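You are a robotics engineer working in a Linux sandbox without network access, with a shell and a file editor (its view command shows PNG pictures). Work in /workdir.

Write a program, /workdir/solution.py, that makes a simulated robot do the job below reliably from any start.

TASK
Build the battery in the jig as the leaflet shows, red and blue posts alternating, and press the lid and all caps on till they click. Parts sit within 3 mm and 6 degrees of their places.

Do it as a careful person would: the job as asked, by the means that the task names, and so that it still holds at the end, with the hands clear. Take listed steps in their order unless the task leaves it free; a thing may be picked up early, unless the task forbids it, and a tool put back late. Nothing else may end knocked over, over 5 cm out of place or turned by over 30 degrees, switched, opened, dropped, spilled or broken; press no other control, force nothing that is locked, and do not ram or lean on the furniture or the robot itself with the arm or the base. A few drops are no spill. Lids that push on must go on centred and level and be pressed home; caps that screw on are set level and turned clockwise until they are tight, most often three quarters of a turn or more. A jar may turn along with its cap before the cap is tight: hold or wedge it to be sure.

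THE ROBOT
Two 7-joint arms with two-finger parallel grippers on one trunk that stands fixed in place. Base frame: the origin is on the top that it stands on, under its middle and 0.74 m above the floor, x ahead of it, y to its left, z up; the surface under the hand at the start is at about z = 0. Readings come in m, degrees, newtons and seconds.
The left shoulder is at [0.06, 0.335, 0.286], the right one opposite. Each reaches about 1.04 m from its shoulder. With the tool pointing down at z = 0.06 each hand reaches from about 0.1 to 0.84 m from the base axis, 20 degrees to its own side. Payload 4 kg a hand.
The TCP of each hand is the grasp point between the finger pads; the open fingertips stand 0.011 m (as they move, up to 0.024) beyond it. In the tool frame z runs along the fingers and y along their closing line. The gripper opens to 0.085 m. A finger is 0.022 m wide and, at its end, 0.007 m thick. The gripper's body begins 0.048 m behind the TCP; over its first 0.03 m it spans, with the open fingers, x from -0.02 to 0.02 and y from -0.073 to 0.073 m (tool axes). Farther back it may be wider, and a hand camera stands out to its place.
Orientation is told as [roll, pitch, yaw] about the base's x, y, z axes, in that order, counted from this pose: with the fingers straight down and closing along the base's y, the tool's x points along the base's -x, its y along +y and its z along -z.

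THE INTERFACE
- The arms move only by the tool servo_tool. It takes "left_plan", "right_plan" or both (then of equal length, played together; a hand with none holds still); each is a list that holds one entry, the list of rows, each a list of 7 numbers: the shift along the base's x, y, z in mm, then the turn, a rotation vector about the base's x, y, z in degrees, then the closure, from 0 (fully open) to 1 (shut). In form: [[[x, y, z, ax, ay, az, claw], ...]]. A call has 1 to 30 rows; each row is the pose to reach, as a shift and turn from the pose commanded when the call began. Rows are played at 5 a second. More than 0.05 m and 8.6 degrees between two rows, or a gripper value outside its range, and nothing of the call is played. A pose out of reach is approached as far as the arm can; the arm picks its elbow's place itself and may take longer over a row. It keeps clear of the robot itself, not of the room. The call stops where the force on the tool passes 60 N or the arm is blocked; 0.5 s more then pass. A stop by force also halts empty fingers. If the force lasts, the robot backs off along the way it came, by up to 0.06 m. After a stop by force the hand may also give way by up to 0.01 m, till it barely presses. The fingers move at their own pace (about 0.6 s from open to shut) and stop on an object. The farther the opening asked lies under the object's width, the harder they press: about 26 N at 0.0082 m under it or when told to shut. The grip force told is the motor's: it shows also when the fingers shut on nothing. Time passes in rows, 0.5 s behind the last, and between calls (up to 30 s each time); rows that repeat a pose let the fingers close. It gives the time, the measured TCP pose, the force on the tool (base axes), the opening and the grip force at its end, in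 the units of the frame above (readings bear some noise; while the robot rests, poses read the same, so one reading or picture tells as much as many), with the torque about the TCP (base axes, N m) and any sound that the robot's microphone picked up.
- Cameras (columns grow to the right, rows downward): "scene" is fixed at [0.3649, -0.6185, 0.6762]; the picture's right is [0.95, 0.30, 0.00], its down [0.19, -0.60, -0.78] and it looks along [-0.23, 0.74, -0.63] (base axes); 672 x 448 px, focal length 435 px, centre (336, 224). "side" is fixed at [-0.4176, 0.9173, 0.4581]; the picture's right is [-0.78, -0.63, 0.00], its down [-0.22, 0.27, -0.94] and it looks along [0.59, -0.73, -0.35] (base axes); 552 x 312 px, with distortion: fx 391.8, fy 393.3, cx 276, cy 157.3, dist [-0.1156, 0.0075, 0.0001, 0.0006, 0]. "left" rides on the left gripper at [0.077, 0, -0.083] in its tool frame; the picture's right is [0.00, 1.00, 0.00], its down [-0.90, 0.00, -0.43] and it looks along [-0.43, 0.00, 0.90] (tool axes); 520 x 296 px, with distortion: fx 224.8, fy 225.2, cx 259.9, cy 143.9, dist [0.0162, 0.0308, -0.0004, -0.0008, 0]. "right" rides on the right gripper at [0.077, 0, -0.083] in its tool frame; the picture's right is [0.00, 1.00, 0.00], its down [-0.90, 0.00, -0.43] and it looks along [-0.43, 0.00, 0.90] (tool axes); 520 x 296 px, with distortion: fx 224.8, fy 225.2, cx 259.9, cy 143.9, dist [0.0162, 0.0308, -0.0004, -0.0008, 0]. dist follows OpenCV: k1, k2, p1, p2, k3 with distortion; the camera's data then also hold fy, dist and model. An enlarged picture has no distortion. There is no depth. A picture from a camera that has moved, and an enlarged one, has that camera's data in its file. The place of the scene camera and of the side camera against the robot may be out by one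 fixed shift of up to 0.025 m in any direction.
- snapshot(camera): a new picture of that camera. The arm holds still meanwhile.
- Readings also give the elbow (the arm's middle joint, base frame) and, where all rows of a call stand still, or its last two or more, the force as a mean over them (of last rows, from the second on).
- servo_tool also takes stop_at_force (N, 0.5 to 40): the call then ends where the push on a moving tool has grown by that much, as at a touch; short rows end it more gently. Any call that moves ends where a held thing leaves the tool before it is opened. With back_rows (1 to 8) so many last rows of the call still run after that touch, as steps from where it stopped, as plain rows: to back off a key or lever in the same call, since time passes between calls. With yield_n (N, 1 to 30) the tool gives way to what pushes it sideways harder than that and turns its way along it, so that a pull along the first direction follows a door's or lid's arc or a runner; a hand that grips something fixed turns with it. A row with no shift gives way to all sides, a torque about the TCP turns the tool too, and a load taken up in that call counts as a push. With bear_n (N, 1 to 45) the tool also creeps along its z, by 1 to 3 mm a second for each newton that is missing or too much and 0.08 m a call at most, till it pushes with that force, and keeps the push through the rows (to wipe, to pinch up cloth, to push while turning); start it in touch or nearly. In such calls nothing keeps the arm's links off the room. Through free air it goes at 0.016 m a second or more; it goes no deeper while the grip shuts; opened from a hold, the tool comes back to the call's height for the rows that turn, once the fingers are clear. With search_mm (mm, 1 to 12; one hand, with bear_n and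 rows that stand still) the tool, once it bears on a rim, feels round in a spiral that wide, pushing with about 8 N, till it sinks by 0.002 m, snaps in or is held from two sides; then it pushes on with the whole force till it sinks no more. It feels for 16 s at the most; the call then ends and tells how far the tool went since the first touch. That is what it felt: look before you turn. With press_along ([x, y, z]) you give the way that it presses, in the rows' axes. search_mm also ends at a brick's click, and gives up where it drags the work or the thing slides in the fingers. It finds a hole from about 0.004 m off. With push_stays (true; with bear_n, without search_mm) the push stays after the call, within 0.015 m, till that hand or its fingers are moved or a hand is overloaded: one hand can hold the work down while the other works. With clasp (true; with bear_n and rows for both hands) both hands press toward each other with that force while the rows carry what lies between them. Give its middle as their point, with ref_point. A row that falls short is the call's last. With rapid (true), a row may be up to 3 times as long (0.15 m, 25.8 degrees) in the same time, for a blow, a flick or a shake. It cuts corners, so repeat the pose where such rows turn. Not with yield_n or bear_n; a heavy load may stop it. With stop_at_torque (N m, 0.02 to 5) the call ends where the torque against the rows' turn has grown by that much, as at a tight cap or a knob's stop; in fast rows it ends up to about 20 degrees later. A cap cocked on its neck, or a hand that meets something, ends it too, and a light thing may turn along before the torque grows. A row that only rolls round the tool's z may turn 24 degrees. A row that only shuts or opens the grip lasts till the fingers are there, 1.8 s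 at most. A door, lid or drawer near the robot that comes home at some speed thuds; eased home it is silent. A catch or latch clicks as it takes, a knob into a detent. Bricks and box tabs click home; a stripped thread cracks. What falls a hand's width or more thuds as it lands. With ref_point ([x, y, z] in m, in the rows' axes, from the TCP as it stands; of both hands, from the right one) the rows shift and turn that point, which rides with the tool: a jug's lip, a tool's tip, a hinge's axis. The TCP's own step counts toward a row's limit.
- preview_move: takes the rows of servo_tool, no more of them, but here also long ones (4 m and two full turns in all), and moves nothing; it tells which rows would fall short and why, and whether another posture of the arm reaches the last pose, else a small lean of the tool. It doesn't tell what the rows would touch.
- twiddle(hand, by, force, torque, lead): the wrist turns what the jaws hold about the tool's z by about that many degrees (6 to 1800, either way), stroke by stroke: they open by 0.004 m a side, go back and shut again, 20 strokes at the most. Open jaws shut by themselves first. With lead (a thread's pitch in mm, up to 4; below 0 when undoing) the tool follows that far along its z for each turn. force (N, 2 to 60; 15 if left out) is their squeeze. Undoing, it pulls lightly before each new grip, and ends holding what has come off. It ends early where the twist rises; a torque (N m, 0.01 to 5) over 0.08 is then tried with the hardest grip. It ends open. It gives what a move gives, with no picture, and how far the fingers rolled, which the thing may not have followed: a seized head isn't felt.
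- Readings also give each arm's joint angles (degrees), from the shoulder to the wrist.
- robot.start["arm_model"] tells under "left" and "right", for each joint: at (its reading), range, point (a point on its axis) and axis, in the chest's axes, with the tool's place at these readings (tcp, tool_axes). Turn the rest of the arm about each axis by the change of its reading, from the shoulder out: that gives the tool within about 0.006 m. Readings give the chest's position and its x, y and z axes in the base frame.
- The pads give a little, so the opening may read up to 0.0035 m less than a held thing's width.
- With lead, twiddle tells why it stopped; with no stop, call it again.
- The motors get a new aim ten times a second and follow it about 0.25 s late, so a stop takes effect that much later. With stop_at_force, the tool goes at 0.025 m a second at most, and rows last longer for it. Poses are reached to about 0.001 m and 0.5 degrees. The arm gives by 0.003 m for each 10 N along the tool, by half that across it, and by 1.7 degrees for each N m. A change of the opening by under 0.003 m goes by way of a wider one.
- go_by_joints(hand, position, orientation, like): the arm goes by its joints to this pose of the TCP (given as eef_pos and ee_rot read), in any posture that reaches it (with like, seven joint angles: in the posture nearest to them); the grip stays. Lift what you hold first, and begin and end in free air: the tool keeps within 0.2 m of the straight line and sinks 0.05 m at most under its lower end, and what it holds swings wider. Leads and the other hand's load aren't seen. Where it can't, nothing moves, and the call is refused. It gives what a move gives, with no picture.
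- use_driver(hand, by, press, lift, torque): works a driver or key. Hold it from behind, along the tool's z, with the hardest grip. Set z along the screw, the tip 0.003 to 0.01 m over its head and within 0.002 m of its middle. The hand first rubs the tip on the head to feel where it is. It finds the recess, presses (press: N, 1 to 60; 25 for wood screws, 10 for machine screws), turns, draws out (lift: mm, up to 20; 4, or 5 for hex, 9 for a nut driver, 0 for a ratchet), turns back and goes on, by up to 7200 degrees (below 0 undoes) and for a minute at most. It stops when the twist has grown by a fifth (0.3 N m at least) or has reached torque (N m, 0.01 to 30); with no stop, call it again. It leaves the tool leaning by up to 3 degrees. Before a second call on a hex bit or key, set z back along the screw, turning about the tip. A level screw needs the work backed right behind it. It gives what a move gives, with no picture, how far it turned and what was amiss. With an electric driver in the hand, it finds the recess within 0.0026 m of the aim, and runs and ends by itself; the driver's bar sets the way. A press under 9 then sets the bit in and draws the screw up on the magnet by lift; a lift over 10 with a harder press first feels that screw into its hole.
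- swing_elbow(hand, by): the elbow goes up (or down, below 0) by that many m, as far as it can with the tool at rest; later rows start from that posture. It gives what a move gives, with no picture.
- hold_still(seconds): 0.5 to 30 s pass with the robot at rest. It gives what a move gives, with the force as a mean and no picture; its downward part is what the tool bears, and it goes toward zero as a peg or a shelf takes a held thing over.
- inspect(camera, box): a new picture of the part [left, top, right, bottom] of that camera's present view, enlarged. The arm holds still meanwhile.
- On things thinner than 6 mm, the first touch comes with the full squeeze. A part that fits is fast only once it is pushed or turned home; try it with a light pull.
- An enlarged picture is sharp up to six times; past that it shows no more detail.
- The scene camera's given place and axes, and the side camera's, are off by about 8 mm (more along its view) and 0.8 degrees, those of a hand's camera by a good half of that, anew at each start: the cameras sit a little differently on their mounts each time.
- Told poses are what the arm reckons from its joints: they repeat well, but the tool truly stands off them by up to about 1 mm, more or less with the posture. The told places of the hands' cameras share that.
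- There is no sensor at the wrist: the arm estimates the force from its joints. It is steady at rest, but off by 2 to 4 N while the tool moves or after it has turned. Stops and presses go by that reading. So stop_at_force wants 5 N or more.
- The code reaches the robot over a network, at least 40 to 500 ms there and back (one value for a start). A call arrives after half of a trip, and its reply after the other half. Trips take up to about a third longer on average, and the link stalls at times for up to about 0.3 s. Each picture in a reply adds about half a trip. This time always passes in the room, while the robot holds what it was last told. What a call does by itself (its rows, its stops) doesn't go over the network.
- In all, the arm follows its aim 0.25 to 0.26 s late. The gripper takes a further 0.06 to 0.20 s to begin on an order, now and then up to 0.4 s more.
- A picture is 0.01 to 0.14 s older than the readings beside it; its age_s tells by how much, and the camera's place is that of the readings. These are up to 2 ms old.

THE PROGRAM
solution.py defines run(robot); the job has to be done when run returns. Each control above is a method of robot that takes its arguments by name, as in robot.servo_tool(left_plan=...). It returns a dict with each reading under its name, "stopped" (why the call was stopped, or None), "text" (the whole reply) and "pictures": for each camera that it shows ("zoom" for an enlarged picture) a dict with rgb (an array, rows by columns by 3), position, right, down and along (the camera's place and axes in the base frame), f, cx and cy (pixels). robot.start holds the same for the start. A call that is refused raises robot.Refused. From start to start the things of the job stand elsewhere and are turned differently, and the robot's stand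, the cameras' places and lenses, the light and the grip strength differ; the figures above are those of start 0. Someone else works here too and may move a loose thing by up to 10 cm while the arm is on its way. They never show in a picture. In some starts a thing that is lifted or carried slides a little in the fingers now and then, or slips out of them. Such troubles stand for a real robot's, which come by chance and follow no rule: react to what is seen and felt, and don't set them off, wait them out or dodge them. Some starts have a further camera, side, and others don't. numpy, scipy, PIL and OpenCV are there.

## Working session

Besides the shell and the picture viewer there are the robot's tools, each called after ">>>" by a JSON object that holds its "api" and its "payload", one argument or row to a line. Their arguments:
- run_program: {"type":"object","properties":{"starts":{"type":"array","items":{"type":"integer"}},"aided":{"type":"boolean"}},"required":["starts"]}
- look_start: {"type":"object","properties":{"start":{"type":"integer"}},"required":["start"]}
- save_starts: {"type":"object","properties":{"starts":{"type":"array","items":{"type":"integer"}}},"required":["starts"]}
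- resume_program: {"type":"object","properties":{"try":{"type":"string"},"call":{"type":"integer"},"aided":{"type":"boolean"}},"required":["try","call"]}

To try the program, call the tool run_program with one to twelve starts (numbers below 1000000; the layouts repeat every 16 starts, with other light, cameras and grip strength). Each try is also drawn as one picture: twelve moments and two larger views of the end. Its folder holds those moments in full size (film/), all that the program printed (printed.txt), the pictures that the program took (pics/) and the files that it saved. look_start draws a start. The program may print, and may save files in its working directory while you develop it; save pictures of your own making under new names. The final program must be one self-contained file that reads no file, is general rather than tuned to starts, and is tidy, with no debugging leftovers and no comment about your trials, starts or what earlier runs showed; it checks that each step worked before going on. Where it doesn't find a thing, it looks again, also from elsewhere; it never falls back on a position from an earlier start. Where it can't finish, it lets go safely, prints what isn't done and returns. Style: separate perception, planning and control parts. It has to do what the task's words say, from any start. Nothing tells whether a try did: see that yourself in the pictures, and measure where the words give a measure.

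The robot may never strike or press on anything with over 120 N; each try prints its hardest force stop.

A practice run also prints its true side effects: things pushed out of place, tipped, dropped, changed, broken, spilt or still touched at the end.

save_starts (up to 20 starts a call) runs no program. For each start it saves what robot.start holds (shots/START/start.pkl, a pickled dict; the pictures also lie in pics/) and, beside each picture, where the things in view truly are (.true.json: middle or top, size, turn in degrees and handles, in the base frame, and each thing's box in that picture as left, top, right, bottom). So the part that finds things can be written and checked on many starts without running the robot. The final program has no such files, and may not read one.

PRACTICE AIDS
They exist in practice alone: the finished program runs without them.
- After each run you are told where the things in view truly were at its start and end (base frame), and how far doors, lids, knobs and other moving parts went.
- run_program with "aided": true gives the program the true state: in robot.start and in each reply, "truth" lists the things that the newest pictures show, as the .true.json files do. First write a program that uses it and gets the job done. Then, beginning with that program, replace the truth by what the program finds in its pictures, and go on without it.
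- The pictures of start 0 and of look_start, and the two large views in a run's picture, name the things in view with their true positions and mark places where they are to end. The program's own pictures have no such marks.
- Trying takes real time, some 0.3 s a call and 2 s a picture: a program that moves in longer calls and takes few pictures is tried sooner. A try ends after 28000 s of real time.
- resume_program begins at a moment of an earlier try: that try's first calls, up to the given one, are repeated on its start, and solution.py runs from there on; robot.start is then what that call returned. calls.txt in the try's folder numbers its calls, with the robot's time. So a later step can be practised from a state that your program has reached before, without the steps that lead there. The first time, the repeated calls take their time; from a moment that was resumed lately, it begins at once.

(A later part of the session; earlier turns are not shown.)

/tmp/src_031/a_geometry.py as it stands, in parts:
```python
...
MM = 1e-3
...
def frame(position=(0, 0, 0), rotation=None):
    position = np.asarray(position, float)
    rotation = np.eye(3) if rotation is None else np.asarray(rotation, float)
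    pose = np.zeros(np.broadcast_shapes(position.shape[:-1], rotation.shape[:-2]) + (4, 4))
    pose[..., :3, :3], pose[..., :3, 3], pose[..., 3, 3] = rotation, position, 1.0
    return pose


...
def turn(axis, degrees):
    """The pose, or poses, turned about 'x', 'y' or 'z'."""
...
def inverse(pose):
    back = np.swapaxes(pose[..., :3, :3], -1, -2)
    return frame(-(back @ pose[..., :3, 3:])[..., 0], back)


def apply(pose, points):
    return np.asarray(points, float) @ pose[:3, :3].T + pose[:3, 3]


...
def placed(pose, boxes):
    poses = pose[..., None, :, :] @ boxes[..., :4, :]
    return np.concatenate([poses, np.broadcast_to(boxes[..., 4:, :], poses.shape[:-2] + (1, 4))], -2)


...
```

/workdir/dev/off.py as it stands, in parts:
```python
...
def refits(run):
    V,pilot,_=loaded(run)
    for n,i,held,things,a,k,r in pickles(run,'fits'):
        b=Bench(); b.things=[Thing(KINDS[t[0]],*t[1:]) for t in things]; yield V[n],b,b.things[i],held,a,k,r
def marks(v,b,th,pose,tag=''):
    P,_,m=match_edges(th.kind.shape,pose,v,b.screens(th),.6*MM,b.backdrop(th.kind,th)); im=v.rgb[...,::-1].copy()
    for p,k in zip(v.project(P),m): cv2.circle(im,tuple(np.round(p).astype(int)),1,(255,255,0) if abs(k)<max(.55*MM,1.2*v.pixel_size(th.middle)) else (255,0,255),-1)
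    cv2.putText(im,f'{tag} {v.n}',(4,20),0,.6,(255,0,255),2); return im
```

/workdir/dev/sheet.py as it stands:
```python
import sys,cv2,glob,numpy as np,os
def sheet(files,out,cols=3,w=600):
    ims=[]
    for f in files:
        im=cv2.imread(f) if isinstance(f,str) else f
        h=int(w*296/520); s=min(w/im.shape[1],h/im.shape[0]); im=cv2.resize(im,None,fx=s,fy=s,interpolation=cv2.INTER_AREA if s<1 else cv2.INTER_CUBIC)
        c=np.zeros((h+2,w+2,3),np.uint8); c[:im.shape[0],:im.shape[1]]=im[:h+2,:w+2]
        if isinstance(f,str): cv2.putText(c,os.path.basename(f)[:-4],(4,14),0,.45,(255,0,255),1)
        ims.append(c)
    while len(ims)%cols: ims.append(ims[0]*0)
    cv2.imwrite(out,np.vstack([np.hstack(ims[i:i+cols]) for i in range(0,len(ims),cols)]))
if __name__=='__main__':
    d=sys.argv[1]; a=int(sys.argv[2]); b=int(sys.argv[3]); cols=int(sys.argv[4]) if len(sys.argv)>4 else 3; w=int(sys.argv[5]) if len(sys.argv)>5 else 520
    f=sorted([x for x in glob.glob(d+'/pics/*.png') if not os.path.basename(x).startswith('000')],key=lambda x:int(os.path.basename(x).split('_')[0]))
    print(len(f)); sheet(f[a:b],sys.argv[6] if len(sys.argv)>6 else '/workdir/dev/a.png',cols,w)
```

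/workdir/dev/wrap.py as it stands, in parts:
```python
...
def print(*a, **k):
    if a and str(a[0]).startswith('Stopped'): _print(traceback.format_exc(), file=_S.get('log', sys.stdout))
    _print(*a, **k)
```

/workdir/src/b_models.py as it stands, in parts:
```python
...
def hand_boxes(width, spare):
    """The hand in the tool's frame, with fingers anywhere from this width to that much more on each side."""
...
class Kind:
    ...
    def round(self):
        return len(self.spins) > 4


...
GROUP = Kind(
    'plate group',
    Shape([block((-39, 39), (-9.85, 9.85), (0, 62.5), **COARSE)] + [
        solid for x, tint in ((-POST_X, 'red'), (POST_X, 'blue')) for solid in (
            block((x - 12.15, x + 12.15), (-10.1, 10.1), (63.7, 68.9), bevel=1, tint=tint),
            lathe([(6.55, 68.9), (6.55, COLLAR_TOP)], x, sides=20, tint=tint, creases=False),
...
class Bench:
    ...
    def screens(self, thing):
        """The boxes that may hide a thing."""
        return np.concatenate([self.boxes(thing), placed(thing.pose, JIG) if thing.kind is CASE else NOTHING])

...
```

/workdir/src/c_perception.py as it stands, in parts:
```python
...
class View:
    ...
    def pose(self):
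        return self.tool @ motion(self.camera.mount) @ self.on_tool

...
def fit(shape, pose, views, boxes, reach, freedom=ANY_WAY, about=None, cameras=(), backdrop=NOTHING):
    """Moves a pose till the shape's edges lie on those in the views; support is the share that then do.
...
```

View /workdir/tmp_ends.png

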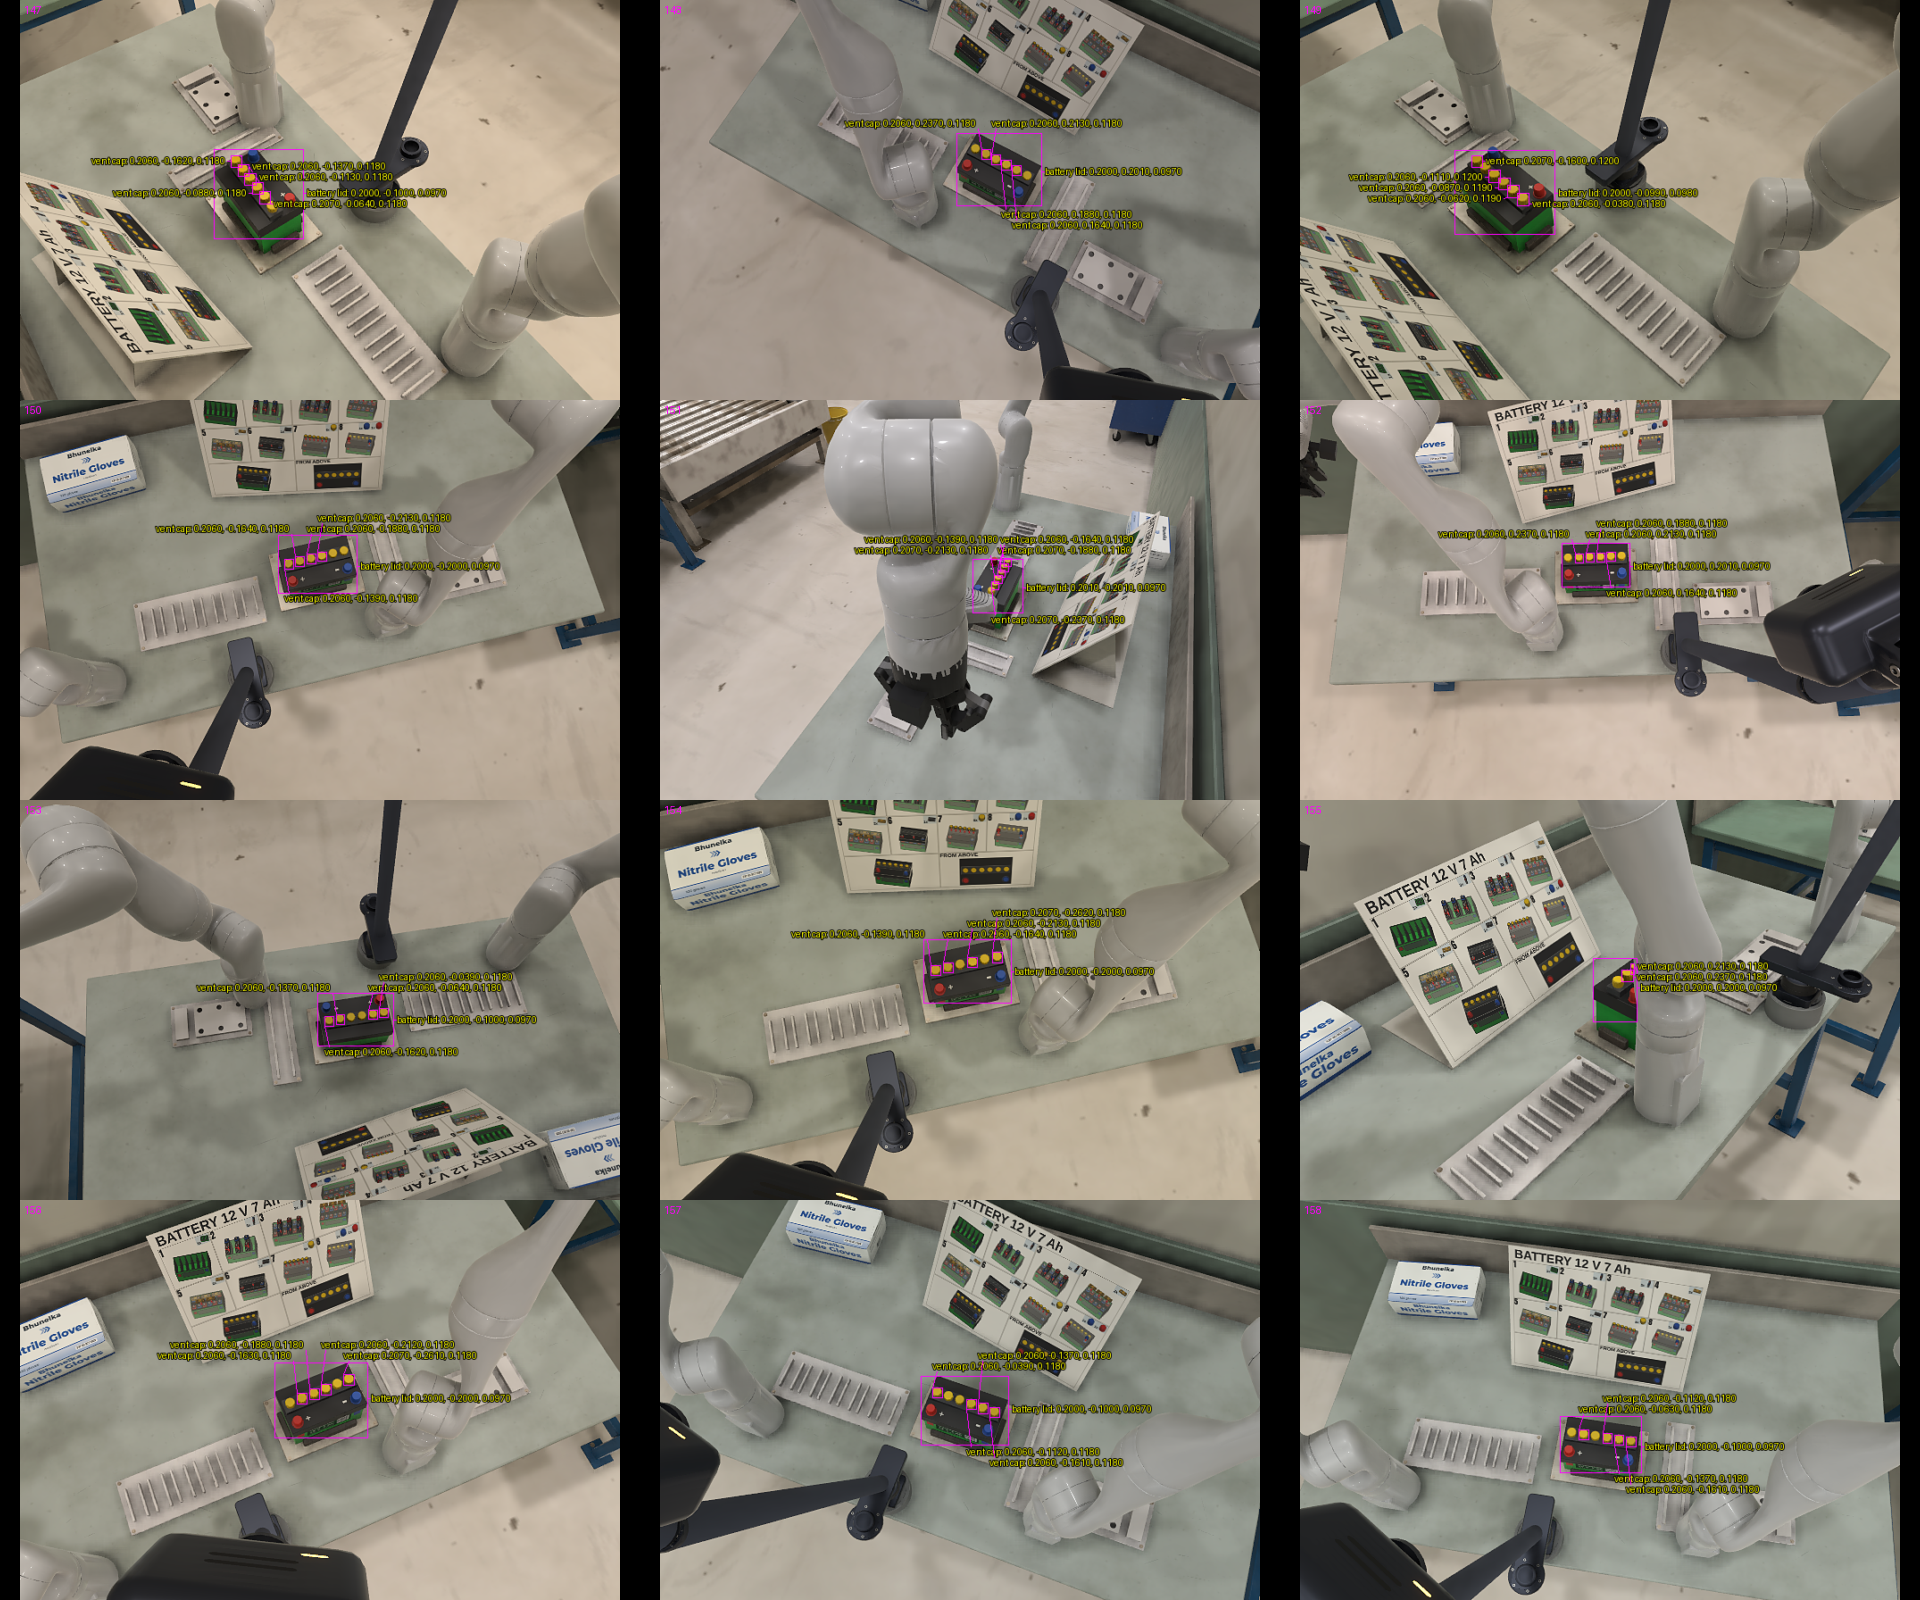

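```bash
cd /workdir; awk '/advance lid/{p=1} /advance vent cap of cell 1/{p=0} p' runs/041_start149/log.txt | cut -c1-150 | grep -v "swing_elbow\| go \|head pan, tilt: [^|]*$"; sed -n '1,290p' src/c_perception.py
```

```text
652s #298 advance lid
652s #298 take right lid [408.5 -419.7 0.0 yaw 177.9 tilt 0.0] w 28 lean 0 in tool [ 0.   6.  53.2]
661s #301   refit  lid sup 0.96 [408.1 -418.6 -0.4 yaw 177.9 tilt 0.1] moved [-0.4  1.1 -0.4] [-0.   0.1  0. ] 
666s #303 set_fingers 0.0 -> 28.0 F [1.7, 0.7, -1.5] 
668s #304 advance lid
668s #304 put right seat [200.0 -99.8 78.0 yaw -0.0 tilt 0.0] lean 0
692s #309   refit held lid sup 0.98 [198.5 -98.3 108.9 yaw -0.3 tilt 0.3] moved [-0.8  1.4 -1.1] [ 0.3 -0.   0.1] 
692s #310   refit  case sup 0.00 NONE moved [0. 0. 0.] [-0.  0. -0.] 
697s #312   reply [0.2061, -0.101, 0.1318] F [-0.7, -1.1, 1.3] w 0.028 stopped in row 8 (right hand): the force on the tool changed by as much as was 
697s #312 lower off [-0.8  0.5 -0.1] 
701s #313   reply [0.2064, -0.1009, 0.1301] F [-0.2, 0.4, -1.0] w 0.028 stopped in row 16 (right hand): the force on the tool changed by as much as wa
703s #314 set_fingers 37.0 -> 36.8 F [-0.5, 0.9, -0.2] 
705s #316   refit  lid sup 0.99 [199.6 -99.4 77.9 yaw 0.0 tilt 0.2] moved [-0.3  0.4  1.7] [ 0.   0.2 -0.1] 
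705s #316 advance lid
705s #316 press lid [199.6 -99.3 77.9 yaw 0.0 tilt 0.0] 29 N
710s #318   reply [0.2059, -0.0996, 0.1412] F [-1.3, -0.3, 3.6] w 0.0 heard: snap | stopped in row 14 (right hand): the force on the tool changed by a
714s #319   reply [0.2061, -0.0993, 0.1412] F [-0.2, -0.3, 1.3] w 0.0 stopped in row 16 (right hand): the force on the tool changed by as much as was 
716s #321   refit  lid sup 0.98 [199.6 -99.2 78.1 yaw 0.2 tilt 0.1] moved [-0.   0.1 -0.2] [ 0.1  0.1 -0.2] 
716s #321 fill DONE lid clicks 1 cpu 10.6
# ======================================================================================================
# Perception
# ======================================================================================================

HUES = {'yellow': (48, 21), 'red': (2, 16), 'blue': (220, 24), 'green': (122, 32)}
SHADES = {'black': 100, 'dark': 54}
CONTRASTS = {'yellow': (3, 1, -4), 'red': (2, -1, -1), 'blue': (-3, -1, 4), 'green': (-1, 2, -1), 'black': (-1, -1, -1)}
TINTED = 0.35


def tint_of(rgb, tint):
    """How strongly pixels show a colour."""
    hue, saturation, value = np.moveaxis(cv2.cvtColor(rgb, cv2.COLOR_RGB2HSV), -1, 0)
    if tint in SHADES:
        return SHADES[tint] / (value + 70)
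    middle, width = HUES[tint]
    glare = np.maximum(value / 180, 1) ** 2
    return saturation * glare * value / (value + 10) * np.clip((width + 5 - np.abs(wrap(hue - middle))) / 5, 0, 1)


def told_pose(picture):
    u, _, vt = np.linalg.svd(np.c_[picture['right'], picture['down'], picture['along']])
    return frame(picture['position'], u @ vt)


class Camera:
    """A hand's camera. Its mount is the shift and turn, about the TCP, by which it sits off its told place."""

    def __init__(self, picture, tool):
        self.on_tool = inverse(tool) @ told_pose(picture)
        self.focal, self.centre = picture['f'], np.array([picture['cx'], picture['cy']])
        self.size = np.array(picture['rgb'].shape[1::-1])
        self.mount, self.gain = np.zeros(6), np.ones(3)

    def lens(self, tools):
        return tools @ motion(self.mount) @ self.on_tool

    def pixels(self, tools, points):
        """Where the points show from each tool pose, and how far ahead of the lens they are."""
        poses = self.lens(tools)
        local = (points - poses[..., None, :3, 3]) @ poses[..., :3, :3]
        depth = np.maximum(local[..., 2:], MM)
        return local[..., :2] / depth * self.focal + self.centre, depth[..., 0]


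class View:
    """One picture without distortion, with the boxes of the robot as it stood."""

    def __init__(self, picture, camera, tool, robot):
        self.rgb, self.camera, self.tool, self.robot = picture['rgb'], camera, tool, robot
        self.on_tool = inverse(tool) @ told_pose(picture)
        self.focal, self.centre = picture['f'], np.array([picture['cx'], picture['cy']]) - 0.5
        self.size = np.array(self.rgb.shape[1::-1])

    @property
    def pose(self):
        return self.tool @ motion(self.camera.mount) @ self.on_tool

    @property
    def eye(self):
        return self.pose[:3, 3]

    def smooth(self):
        return cv2.GaussianBlur((self.rgb * self.camera.gain).astype(np.float32), (0, 0), 0.8)

    def clear(self):
        """A coarse mask of where the robot does not stand before the bench."""
        columns, rows = np.meshgrid(*[np.arange(2, size + 4, 4.0) for size in self.size])
        rays = self.rays(np.c_[columns.ravel(), rows.ravel()])
        ends = self.eye + rays / np.maximum(-rays[:, 2:] / max(self.eye[2] - 0.015, 0.12), 1)
        return ~blocked(ends, self.eye, self.robot, 3 * MM).any(0).reshape(rows.shape)

    def clear_at(self, pixels):
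        inside = np.clip(pixels, 2, self.size - 3)
        cells = (inside // 4).astype(int)
        return (inside == pixels).all(-1) & self.clear[cells[..., 1], cells[..., 0]]

    def mask(self, tint):
        """Where a colour shows; for a shade, only in broad patches beside the robot."""
        mask = (tint_of(self.smooth(), tint) > TINTED).astype(np.uint8)
        if tint in SHADES:
            brush = np.ones((int(0.04 * self.focal),) * 2, np.uint8)
            return cv2.morphologyEx(mask * self.clear_at(np.indices(self.size).T), cv2.MORPH_OPEN, brush)
        return mask

    def project(self, points):
        local = apply(inverse(self.pose), points)
        return local[..., :2] / np.maximum(local[..., 2:], 1e-6) * self.focal + self.centre

    def rays(self, pixels):
        return unit(np.c_[(pixels - self.centre) / self.focal, np.ones(len(pixels))] @ self.pose[:3, :3].T)

    def colours(self, points):
        return cv2.remap(self.smooth(), self.project(points).astype(np.float32), None, cv2.INTER_LINEAR)

    def pixel_size(self, point):
        return norm(point - self.eye) / self.focal

    def shows(self, points, boxes, margin=2):
        """Which points lie in the picture with neither the robot nor one of the boxes before them."""
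        pixels = self.project(points)
        shown = ((pixels > margin) & (pixels < self.size - 1 - margin)).all(-1)
        if shown.any():
            boxes, points = np.concatenate([boxes, self.robot]), points[shown]
            middle = points.mean(0)
            boxes = boxes[blocked(middle, self.eye, boxes, norm(points - middle).max() + 2 * MM)[:, 0]]
            shown[shown] = ~blocked(points, self.eye, boxes).any(0)
        return shown


# ---- Fitting a shape to the edges in pictures ---------------------------------------------------------

def match_edges(shape, pose, view, boxes, reach, backdrop=NOTHING):
    """The shape's visible edge points, their outward directions, and how far out the picture has each edge.

    That offset is nan where no edge is within reach. Coloured edges do not show before the backdrop's boxes.
    """
    points, outward, tints = shape.edges(apply(inverse(pose), view.eye))
    points, outward = apply(pose, points), outward @ pose[:3, :3].T
    pixel = view.pixel_size(apply(pose, shape.middle))
    reach = max(reach, 2 * pixel)
    step = max(pixel / 2, reach / 24)
    shown = view.shows(points, boxes, reach / pixel + 4)
    beside = points + 0.5 * MM * outward + 4 * MM * unit(view.eye - points)
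    shown &= (tints == '') | ~blocked(beside, 3 * points - 2 * view.eye, backdrop).any(0)
    points, outward, tints = points[shown], outward[shown], tints[shown]
    if not len(points):
        return points, outward, np.zeros(0)
    offsets = np.arange(-round(reach / step) - 5, round(reach / step) + 6) * step
    line = points[:, None] + offsets[:, None] * outward[:, None]
    along = np.cross(outward, unit(view.eye - points))[:, None] * 3 * step
    profile = (view.colours(line - along) + view.colours(line) + view.colours(line + along)) / 3
    offsets, fall = offsets[5:-5], profile[:, 4:-6] - profile[:, 6:-4]
    slope, score = norm(fall), np.ones(fall.shape[:2])
    for tint in set(tints) - {''}:
        strength = tint_of(profile[tints == tint], tint)
        slope[tints == tint] = np.maximum(fall[tints == tint] @ unit(CONTRASTS[tint]), 0)
        score[tints == tint] = 1.5 * np.clip((strength[:, :-10] - strength[:, 10:]) / 0.3, 0, 1)
    score *= slope / (slope + 6 + 0.06 * profile[:, 5:-5].mean(-1))
    score[:, 1:-1] *= (slope[:, 1:-1] >= slope[:, 2:]) & (slope[:, 1:-1] > slope[:, :-2])
    score[:, [0, -1]] = 0
    rows, best = np.arange(len(points)), (score * np.exp(-(offsets / reach) ** 2))[:, 1:-1].argmax(1) + 1
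    before, peak, after = slope[rows, best - 1], slope[rows, best], slope[rows, best + 1]
    found = offsets[best] + step / 2 * (before - after) / np.minimum(before + after - 2 * peak, -1e-6)
    return points, outward, np.where(score[rows, best] > 0.25, found, np.nan)


def spread(*values):
    """How far a fit may move: along x, y and z in mm, then about them in degrees."""
    return np.r_[np.multiply(values[:3], MM), np.radians(values[3:])]


ANY_WAY = spread(10, 10, 10, 20, 20, 20)
ON_BENCH = spread(30, 30, 0.5, 0.05, 0.05, 20)


@dataclass
class Fit:
    pose: np.ndarray
    support: float


def fit(shape, pose, views, boxes, reach, freedom=ANY_WAY, about=None, cameras=(), backdrop=NOTHING):
    """Moves a pose till the shape's edges lie on those in the views; support is the share that then do.

    The freedom is told in the frame `about`. Each view may shift a little, as the arm's readings do, and the
    cameras named may turn on their mounts.
    """
    if not views:
        return Fit(pose, 0.0)
    about = frame(apply(pose, shape.middle)) if about is None else about
    pixels = [view.pixel_size(about[:3, 3]) for view in views]
    play = [np.full(3, 0.2 * MM + 2e-3 * norm(view.eye - about[:3, 3])) for view in views]
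    if len(views) == 1:
        play[0][:] = 1e-6
    prior = np.concatenate([freedom, *play, np.full(3 * len(cameras), np.radians(0.6))]) ** -2.0
    state = np.concatenate([np.zeros(6 + 3 * len(views))] + [camera.mount[3:] for camera in cameras])
    mounts = {camera: slice(len(state) - 3 * k - 3, len(state) - 3 * k) for k, camera in enumerate(cameras[::-1])}
    start, support = pose, 0.0
    for reach in np.geomspace(reach, 0.6 * MM, 2 + int(1.7 * np.log2(reach / MM + 1))):
        slopes, misses, scales, weights, looked = [], [], [], [], 0
        for k, view in enumerate(views):
            own = slice(6 + 3 * k, 9 + 3 * k)
            points, outward, miss = match_edges(shape, moved(pose, state[own]), view, boxes, reach, backdrop)
            looked += len(miss)
            found = np.isfinite(miss)
            points, outward = points[found], outward[found]
            slope = np.zeros((len(points), len(state)))
            slope[:, :6], slope[:, own] = edge_slopes(points, outward, about), outward
            if view.camera in mounts:
                slope[:, mounts[view.camera]] = -edge_slopes(points, outward, view.tool)[:, 3:]
            slopes.append(slope)
            misses.append(miss[found])
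            scales.append(np.full(len(points), max(reach / 3, 0.8 * pixels[k])))
            weights.append(np.full(len(points), 100 / max(len(miss), 100)))
        slope, miss, scale, weight = map(np.concatenate, (slopes, misses, scales, weights))
        change = np.zeros(len(state))
        for slackness in (3, 2, 1.5, 1, 1):
            weighted = slope.T * weight / scale ** 2 / (1 + ((miss - slope @ change) / scale / slackness) ** 2) ** 2
            change = np.linalg.solve(weighted @ slope + np.diag(prior), weighted @ miss - prior * state)
        state += change
        pose = about @ motion(state) @ inverse(about) @ start
        for camera, own in mounts.items():
            camera.mount[3:] = state[own]
        met = np.abs(miss - slope @ change) < np.maximum(1.5 * scale, 0.55 * MM / len(views))
        support = met.sum() / max(looked, min(12 * len(views), 30))
    return Fit(pose, support)


def edge_slopes(points, outward, about):
    """How fast edge points move outward for shifts and turns in the given frame."""
    return np.c_[outward @ about[:3, :3], np.cross(points - about[:3, 3], outward) @ about[:3, :3]]


def best_fit(shape, poses, views, boxes, reach, keep=3, backdrop=NOTHING, **options):
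    """The best of the fits that begin at the most promising of the poses."""
    def promise(pose):
        misses = np.concatenate([match_edges(shape, pose, view, boxes, reach, backdrop)[2] for view in views])
        return np.nansum(np.exp(-(2 * misses / reach) ** 2)) / max(len(misses), 30)

    poses = sorted(poses, key=promise)[-keep:] if views and len(poses) > keep else poses
    return max((fit(shape, pose, views, boxes, reach, backdrop=backdrop, **options) for pose in poses),
               key=lambda found: found.support)


def balance_colours(views):
    """Sets a camera's gains so that the bench and the floor, which fill most of its wide views, are grey."""
    pixels = np.concatenate([view.rgb[::4, ::4].reshape(-1, 3) for view in views]).astype(float)
    views[0].camera.gain = 175 / np.median(pixels[pixels.sum(1) >= np.median(pixels.sum(1))], axis=0)


def mount_by_fingers(views, width):
    """Shifts a camera on its mount till the open fingers, the same in all its wide views, are where they show."""
    view = copy.copy(views[0])
    view.camera.mount = np.zeros(6)
    view.rgb, view.robot = np.percentile([other.rgb for other in views], 70, axis=0), NOTHING
    tried = np.array(list(itertools.product(range(-20, 21, 5), range(-20, 21, 5), (-12, 0, 12)))) * MM
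    found = best_fit(pads(width), moved(view.tool, tried @ view.pose[:3, :3].T), [view], NOTHING, 5 * MM,
                     freedom=spread(20, 20, 20, 0.01, 0.01, 0.01), about=view.tool)
    view.camera.mount[:3] = -(inverse(view.tool) @ found.pose)[:3, 3]
    return found.support


def set_up_camera(views, width):
    """Sets a camera's colours and place from its wide views. Tells whether that worked."""
    if len(views) < 3:
        return False
    balance_colours(views)
    return mount_by_fingers(views, width) > 0.6


# ---- Finding the fixtures in wide views ---------------------------------------------------------------

class Overhead:
    """The bench as if seen from straight above, put together from wide views."""

    CELL = 3 * MM

    def __init__(self, views):
        self.views = views
        self.grid = np.stack(np.meshgrid(np.arange(-32, 224), np.arange(-320, 320), 0, indexing='ij'),
                             -1)[:, :, 0] * self.CELL

    def mean(self, height, measure):
        points, total, count = self.grid + height * UP, 0.0, 1.0
        for view in self.views:
            seen = view.clear_at(view.project(points))
            total, count = total + measure(view.colours(points)) * seen, count + seen
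        return total / count

    def patch(self, tint, height, size):
        """The middle of the largest patch of a colour."""
        strength = cv2.GaussianBlur(self.mean(height, lambda rgb: tint_of(rgb, tint) > TINTED) ** 3,
                                    (0, 0), size / self.CELL)
        return self.grid.reshape(-1, 3)[strength.argmax()]

    def edges(self, height):
        """Edges at that height, as complex numbers whose angle is twice the edge's direction."""
        def measure(rgb):
            light = np.log(rgb + 20)
            square = ((cv2.Sobel(light, -1, 0, 1) * 1j - cv2.Sobel(light, -1, 1, 0)) ** 2).sum(-1)
            return square / (np.abs(square) + 0.08)
        return self.mean(height, measure)

    def places(self, shape, jig, boxes):
        """The poses near the jig and square to it at which a shape's top edges best meet those beside the boxes."""
        s = shape.samples
        s = s[(np.abs(s[:, 5]) < 0.01) & (np.maximum(s[:, 8], s[:, 11]) > 0.3)]
```

```bash
cd /workdir; grep -n -A14 "def refit\|fits.pkl" dev/wrap.py | head -50; sed -n '/^class Solid/,/^def rim/p' src/a_geometry.py; sed -n '/^class Shape/,$p' src/a_geometry.py
```

```text
56:    with open('fits.pkl', 'ab') as f: pickle.dump((_S['view'], s.bench.things.index(thing), thing is arm.load, [(t.kind.name, t.pose, t.seat and t.seat.name) for t in s.bench.things], a, k, r), f)
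57-    return r
58-Scout.refit = _refit2
59-_spy(Pilot, 'look', lambda v, *a: _S.update(view=v.n))
60-_spy(_G, 'best_fit', lambda r, *a, **k: _S.update(sup=r.support))
61-def _before(owner, name, show):
62-    old = getattr(owner, name)
63-    def new(*a, **k):
64-        m = show(*a, **k)
65-        if m: log(name, m)
66-        return old(*a, **k)
67-    setattr(owner, name, new)
68-_before(Fitter, 'take', lambda s, arm, part, tool, w: f'{arm.side} {part.kind.name} {_p(part.pose)} w {w*1e3:.0f} lean {angle_between(tool[:3,2],-UP):.0f} in tool {((inverse(tool) @ part.pose)[:3,3]*1e3).round(1)}')
69-_before(Fitter, 'put', lambda s, arm, tool, base: f'{arm.side} {"seat" if base else "bench"} {_p(tool @ arm.hold)} lean {angle_between(tool[:3,2],-UP):.0f}')
70-_spy(Fitter, 'lower', lambda r, s, arm, tool, base: f'off {((arm.tool - tool)[:3, 3] * 1e3).round(1)}')
class Solid:
    """A convex piece of a thing, with sample points along its edges."""

    def __init__(self, vertices, tint=None, spacing=1.5 * MM, creases=True):
        hull = ConvexHull(vertices)
        self.vertices, self.tint = np.asarray(vertices)[hull.vertices], tint
        self.planes = np.unique(hull.equations.round(7), axis=0)
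        rows = []
        for face, neighbours in enumerate(hull.neighbors):
            for k, other in enumerate(neighbours):
                first, second = hull.equations[face, :3], hull.equations[other, :3]
                if other < face or first @ second > 0.99999 or spacing is None:
                    continue
                a, b = hull.points[np.delete(hull.simplices[face], k)]
                count = max(1, round(norm(b - a) / spacing))
                sharp = creases and first @ second < 0.75
                rows += [np.r_[a + (b - a) * (i + 0.5) / count, unit(b - a), first, second, sharp]
                         for i in range(count)]
        self.samples = np.array(rows).reshape(-1, 13)

    def crossing(self, points, eye):
        """Where the lines from the points (at 0) to the eye (at 1) enter and leave the solid."""
        normals = self.planes[:, :3].T
        room = -self.planes[:, 3] - points @ normals
        rate = (eye - points) @ normals
        at = room / np.where(np.abs(rate) < 1e-12, 1e-12, rate)
        return np.where(rate <= -1e-12, at, -np.inf).max(1), np.where(rate > -1e-12, at, np.inf).min(1)


def block(x, y, z, bevel=0.0, pose=np.eye(4), **looks):
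    """A cuboid from its extents in mm."""
    corners = np.array(list(itertools.product(sorted(x), sorted(y), sorted(z))))
    cut = np.vstack([corners - bevel * CORNERS * (1 - axis) for axis in np.eye(3)])
    return Solid(apply(pose, np.unique(cut, axis=0) * MM), **looks)


def lathe(profile, x=0.0, y=0.0, sides=32, **looks):
    """A turned piece from its (radius, height) pairs in mm."""
    angles = np.arange(sides) * 2 * np.pi / sides
    swell = 2 / (1 + np.cos(np.pi / sides))
    return Solid(np.array([(x + swell * r * np.cos(a), y + swell * r * np.sin(a), z)
                           for r, z in profile for a in angles]) * MM, **looks)


def rim(x, y, z, radius, facing=1.0, count=24):
class Shape:
    """How a thing looks: convex solids and the rims of its holes."""

    def __init__(self, solids, rims=()):
        self.solids = solids
        pieces = [solid.samples for solid in solids] + list(rims)
        self.samples = np.vstack(pieces)
        self.owner = np.repeat(np.arange(len(pieces)), [len(piece) for piece in pieces])
        self.tints = np.array([solid.tint or '' for solid in solids] + [''] * len(rims))
        self.vertices = np.vstack([solid.vertices for solid in solids])
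        self.middle = (self.vertices.min(0) + self.vertices.max(0)) / 2
        self.radius = norm(self.vertices - self.middle).max()

    def edges(self, eye):
        """Edge points seen from the eye, their outward directions, and the colour that ends at each."""
        s = self.samples
        sight = unit(eye - s[:, :3])
        first, second = (s[:, 6:9] * sight).sum(1), (s[:, 9:12] * sight).sum(1)
        outline = first * second < 0
        shown = outline | ((np.minimum(first, second) > 0.12) & (s[:, 12] > 0))
        s, sight, owner, outline = s[shown], sight[shown], self.owner[shown], outline[shown]
        outward = unit(np.cross(s[:, 3:6], sight))
        outward *= np.where((outward * (s[:, 6:9] + s[:, 9:12])).sum(1) < 0, -1, 1)[:, None]
        tints, seen = np.where(outline, self.tints[owner], ''), np.ones(len(s), bool)
        beside = s[:, :3] + 0.1 * MM * outward + 0.5 * MM * sight
        for k, solid in enumerate(self.solids):
            enter, leave = solid.crossing(beside, eye)
            met = (enter < leave) & (owner != k)
            seen &= ~(met & (leave > 0))
            tints[met & (tints == solid.tint)] = ''
        return s[seen, :3], outward[seen], tints[seen]
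```

```bash
cd /workdir; cat > dev/swing.py <<'E'
import sys; sys.path.insert(0,'dev')
from off import *
cases=[]
for run,ns in (('040_start139',(224,250,293)),('041_start148',(287,)),('041_start152',(241,285)),('041_start155',(257,)),('040_start138',(192,))):
    for v,b,th,held,a,k,r in refits(run):
        if v.n in ns and held: cases.append((run,v,b,th,a,k,r))
ims=[]
for run,v,b,th,a,k,r in cases:
    likely,freedom,pinch,slid=a
    backdrop=np.concatenate([b.backdrop(th.kind,th),placed(v.tool,hand_boxes(v.width,0.)[:6])])
    out=[]
    for sw in range(-40,41,4):
        p=pinch@turn('y',sw)@inverse(pinch)@likely[0]
        f=fit(GROUP.shape,p,[v],b.screens(th),3*MM,freedom,pinch,backdrop=backdrop)
        d=inverse(pinch)@f.pose@inverse(likely[0])@pinch
        out.append((round(f.support,2),round(Rotation.from_matrix(d[:3,:3]).as_rotvec(degrees=True)[1]),f.pose))
    print(run[-3:],v.n,[(o[1],float(o[0])) for o in out if o[0]>.55])
    best=max(out,key=lambda o:o[0])
    for im in (v.rgb[...,::-1].copy(),marks(v,b,th,best[2],f'{best[1]}')):
        h,w=im.shape[:2]; ims.append(cv2.resize(im[int(h*.2):int(h*.8),int(w*.3):int(w*.7)],(460,392),interpolation=cv2.INTER_CUBIC))
print(v.rgb.shape)
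cv2.imwrite('tmp_ends.png',np.vstack([np.hstack(ims[k:k+4]) for k in range(0,len(ims),4)]))
E
python3 dev/swing.py
```

```text
139 224 [(-1, 0.75), (5, 0.78), (8, 0.75), (12, 0.6), (17, 0.59), (22, 0.57), (24, 0.57)]
139 250 [(15, 0.6), (19, 0.7), (24, 0.59), (29, 0.57)]
139 293 [(15, 0.63), (21, 0.63), (26, 0.64)]
148 287 [(21, 0.58)]
152 241 [(-4, 0.57), (-4, 0.58), (1, 0.65), (6, 0.75)]
152 285 [(7, 0.58), (10, 0.58), (12, 0.58)]
155 257 [(-8, 0.56), (9, 0.69), (9, 0.75), (9, 0.74), (14, 0.71), (17, 0.57)]
138 192 [(-2, 0.6), (5, 0.78), (8, 0.69), (18, 0.57), (21, 0.59)]
(295, 520, 3)
```

View /workdir/tmp_ends.png

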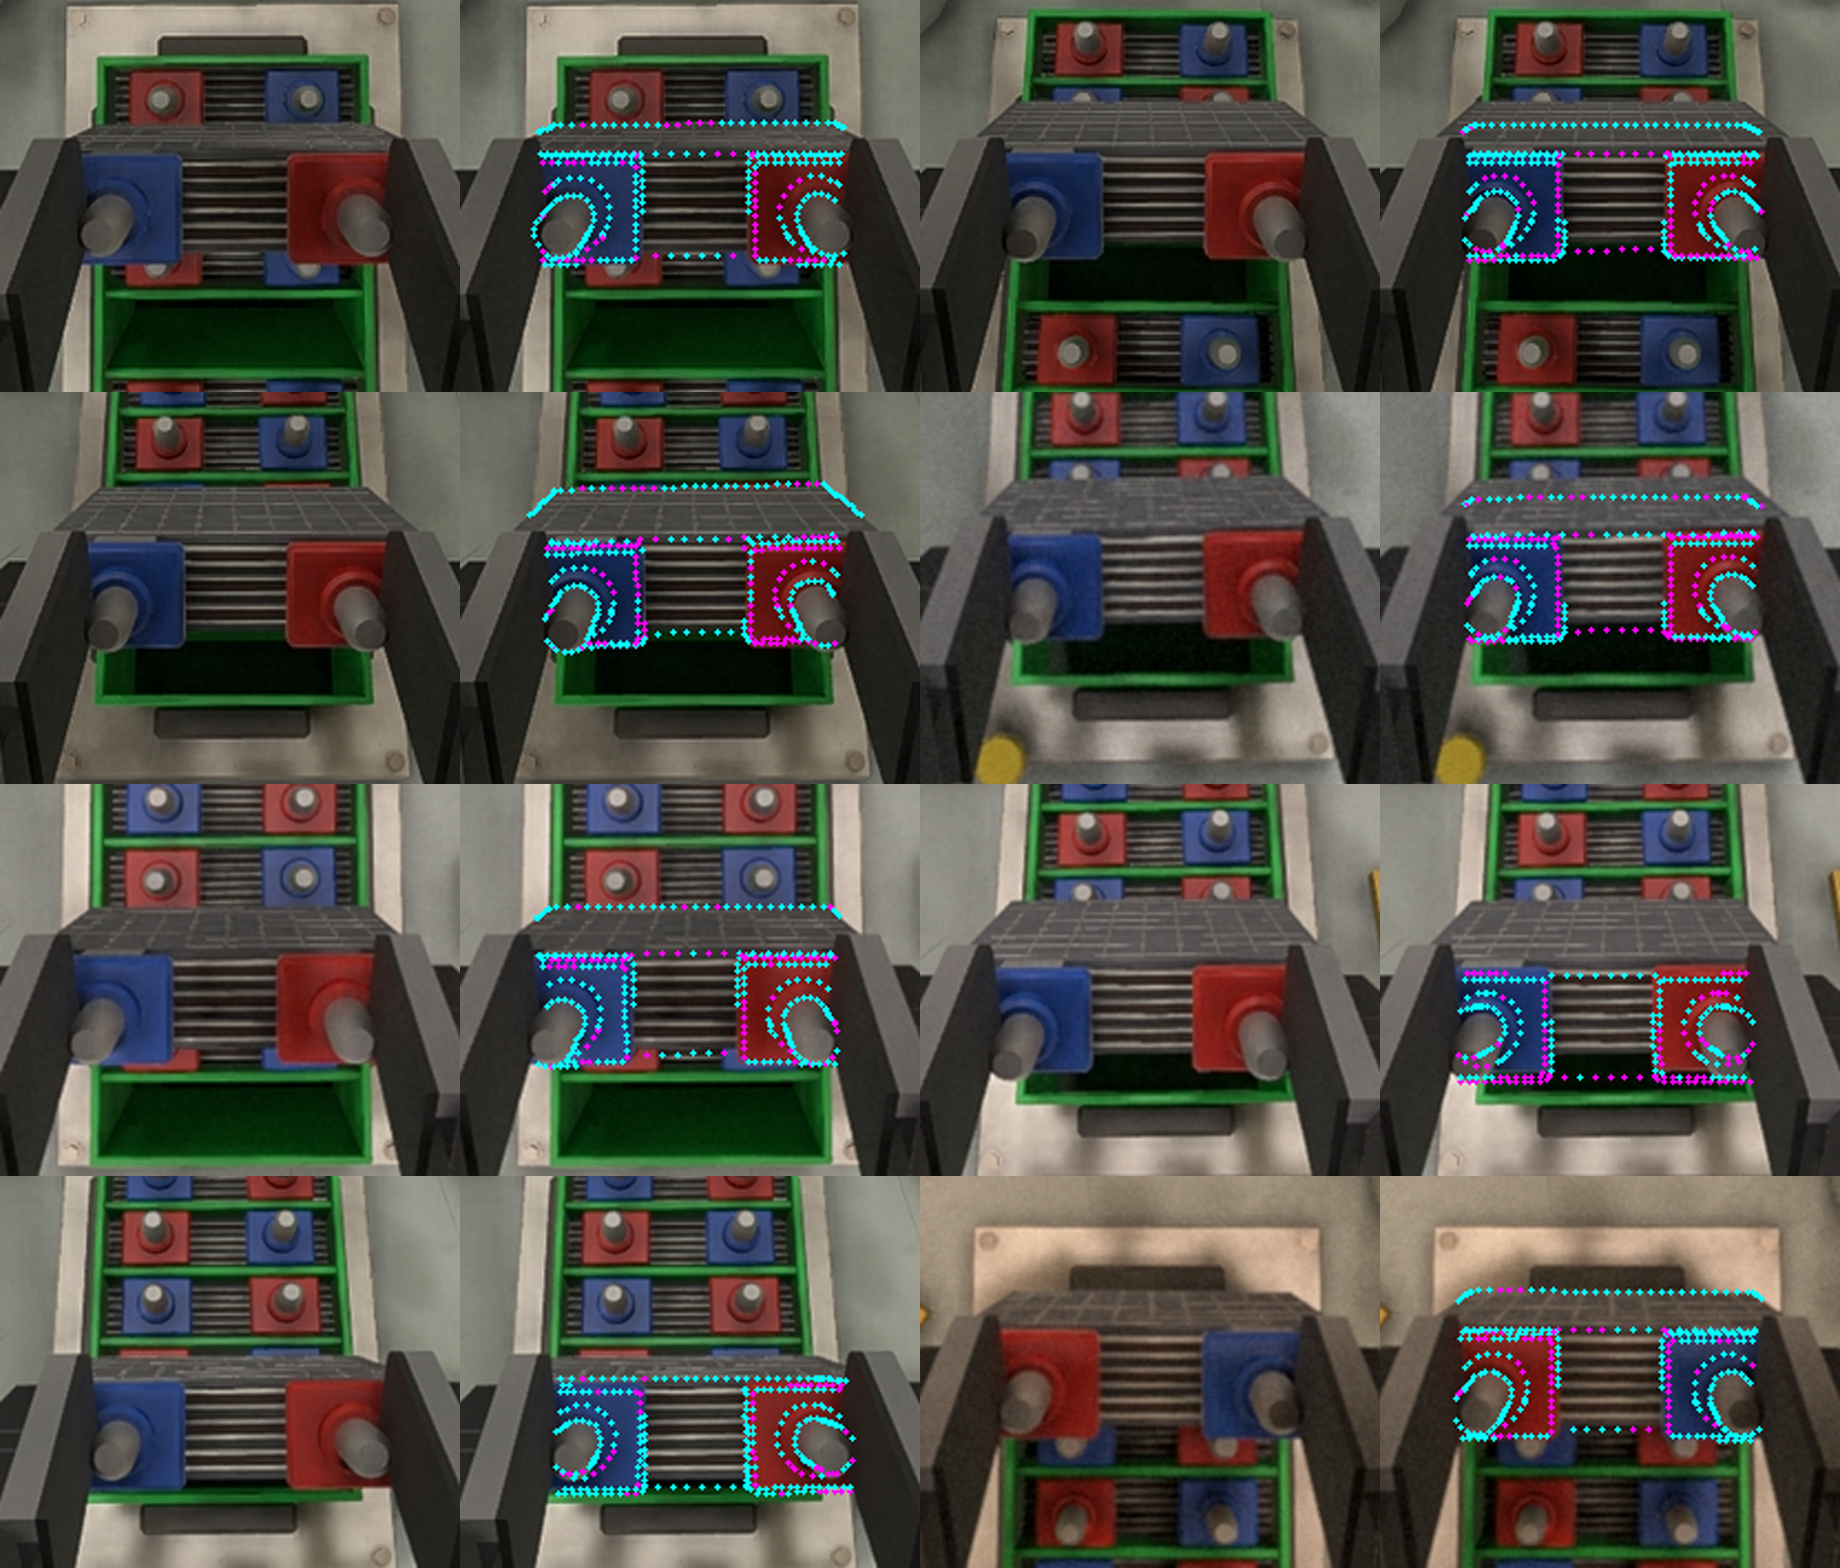

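```bash
cd /workdir; cat > dev/swing.py <<'E'
import sys; sys.path.insert(0,'dev')
from off import *
cases=[]
for run,ns in (('040_start139',(224,250,253,293,296)),('041_start148',(287,289)),('041_start152',(241,285)),('041_start155',(257,260,267)),('040_start138',(192,))):
    for v,b,th,held,a,k,r in refits(run):
        if v.n in ns and held: cases.append((run,v,b,th,a,k,r))
ims=[]
for run,v,b,th,a,k,r in cases:
    likely,freedom,pinch,slid=a
    backdrop=np.concatenate([b.backdrop(th.kind,th),placed(v.tool,hand_boxes(v.width,0.)[:6])])
    pose=r if r is not None else likely[0]
    def sw(p):
        d=inverse(pinch)@p@inverse(likely[0])@pinch
        return round(Rotation.from_matrix(d[:3,:3]).as_rotvec(degrees=True)[1])
    for rnd in range(2):
        out=[]; t=time.time()
        piv=frame(apply(pose,[0,0,.068]),pinch[:3,:3])
        for s in range(-15,16,3):
            f=fit(GROUP.shape,piv@turn('y',s)@inverse(piv)@pose,[v],b.screens(th),2*MM,freedom,pinch,backdrop=backdrop)
            out.append((round(f.support,2),sw(f.pose),f.pose))
        print(run[-3:],v.n,sw(pose),[(o[1],float(o[0])) for o in out if o[0]>.6],round(time.time()-t,1))
        best=max(out,key=lambda o:o[0]); pose=best[2]
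    im=marks(v,b,th,best[2],f'{best[1]}')
    h,w=im.shape[:2]; ims.append(cv2.resize(im[int(h*.25):int(h*.7),int(w*.3):int(w*.7)],(400,256),interpolation=cv2.INTER_CUBIC))
while len(ims)%4: ims.append(0*ims[0])
cv2.imwrite('tmp_ends.png',np.vstack([np.hstack(ims[k:k+4]) for k in range(0,len(ims),4)]))
E
python3 dev/swing.py
```

```text
139 224 -1 [(-8, 0.63), (-7, 0.64), (2, 0.81), (-1, 0.76), (2, 0.8), (5, 0.79), (7, 0.73), (11, 0.65), (14, 0.64)] 0.5
139 224 2 [(-8, 0.65), (-6, 0.66), (2, 0.79), (-1, 0.77), (2, 0.81), (5, 0.8), (8, 0.73), (11, 0.67), (14, 0.62)] 0.4
139 250 20 [(15, 0.66), (20, 0.69), (22, 0.64), (25, 0.71)] 0.4
139 250 25 [(12, 0.64), (15, 0.66), (20, 0.68), (22, 0.69), (25, 0.7), (30, 0.61)] 0.5
139 253 -1 [(-11, 0.61), (-7, 0.67), (-7, 0.72), (-4, 0.68), (-1, 0.67), (1, 0.7), (6, 0.76), (8, 0.69), (10, 0.66)] 0.5
139 253 6 [(-7, 0.69), (-7, 0.7), (-4, 0.72), (-1, 0.71), (1, 0.71), (6, 0.76), (9, 0.64), (11, 0.63)] 0.5
139 293 22 [(19, 0.62), (22, 0.71), (25, 0.74), (28, 0.68), (30, 0.66)] 0.4
139 293 25 [(20, 0.63), (22, 0.7), (26, 0.7), (28, 0.64), (37, 0.61)] 0.5
139 296 -1 [(-9, 0.64), (-9, 0.65), (-8, 0.67), (-3, 0.61), (-1, 0.67), (3, 0.75), (4, 0.77), (8, 0.69), (10, 0.66), (14, 0.68)] 0.5
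139 296 4 [(-9, 0.65), (-8, 0.67), (-5, 0.62), (-2, 0.61), (1, 0.68), (4, 0.75), (6, 0.74), (9, 0.68), (13, 0.65), (15, 0.65)] 0.5
148 287 0 [] 0.4
148 287 -2 [] 0.6
148 289 0 [] 0.5
148 289 16 [] 0.4
152 241 -1 [(-1, 0.7), (-4, 0.63), (-1, 0.72), (3, 0.63), (6, 0.75), (7, 0.65), (11, 0.66)] 0.5
152 241 6 [(-6, 0.64), (-6, 0.65), (1, 0.66), (3, 0.66), (6, 0.74), (8, 0.66), (11, 0.63), (21, 0.61)] 0.5
152 285 0 [] 0.4
152 285 14 [] 0.4
155 257 8 [(5, 0.69), (8, 0.7), (8, 0.7), (8, 0.7), (11, 0.75), (14, 0.81), (16, 0.76), (19, 0.7), (23, 0.64)] 0.4
155 257 14 [(-1, 0.61), (2, 0.64), (8, 0.7), (8, 0.7), (12, 0.78), (14, 0.8), (16, 0.76), (19, 0.68), (22, 0.61)] 0.4
155 260 7 [(-3, 0.64), (-3, 0.63), (3, 0.71), (3, 0.81), (6, 0.75), (7, 0.74), (11, 0.7), (13, 0.61), (20, 0.62)] 0.4
155 260 3 [(-12, 0.63), (-3, 0.64), (-3, 0.63), (3, 0.72), (0, 0.64), (3, 0.76), (6, 0.76), (8, 0.74), (12, 0.62), (19, 0.63)] 0.4
155 267 2 [(-10, 0.76), (-10, 0.77), (-6, 0.82), (-3, 0.88), (-1, 0.84), (2, 0.82), (5, 0.72), (8, 0.62), (15, 0.61)] 0.4
155 267 -3 [(-14, 0.68), (-12, 0.75), (-11, 0.74), (-11, 0.77), (-6, 0.89), (-3, 0.89), (-1, 0.83), (2, 0.83), (6, 0.71), (8, 0.61), (11, 0.63)] 0.3
138 192 1 [(-7, 0.64), (-7, 0.64), (-1, 0.67), (-3, 0.63), (1, 0.74), (5, 0.77), (5, 0.78), (10, 0.64), (11, 0.63)] 0.3
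138 192 5 [(-8, 0.66), (-6, 0.61), (-3, 0.63), (-1, 0.66), (2, 0.74), (5, 0.78), (7, 0.63), (11, 0.63), (13, 0.62)] 0.3
```

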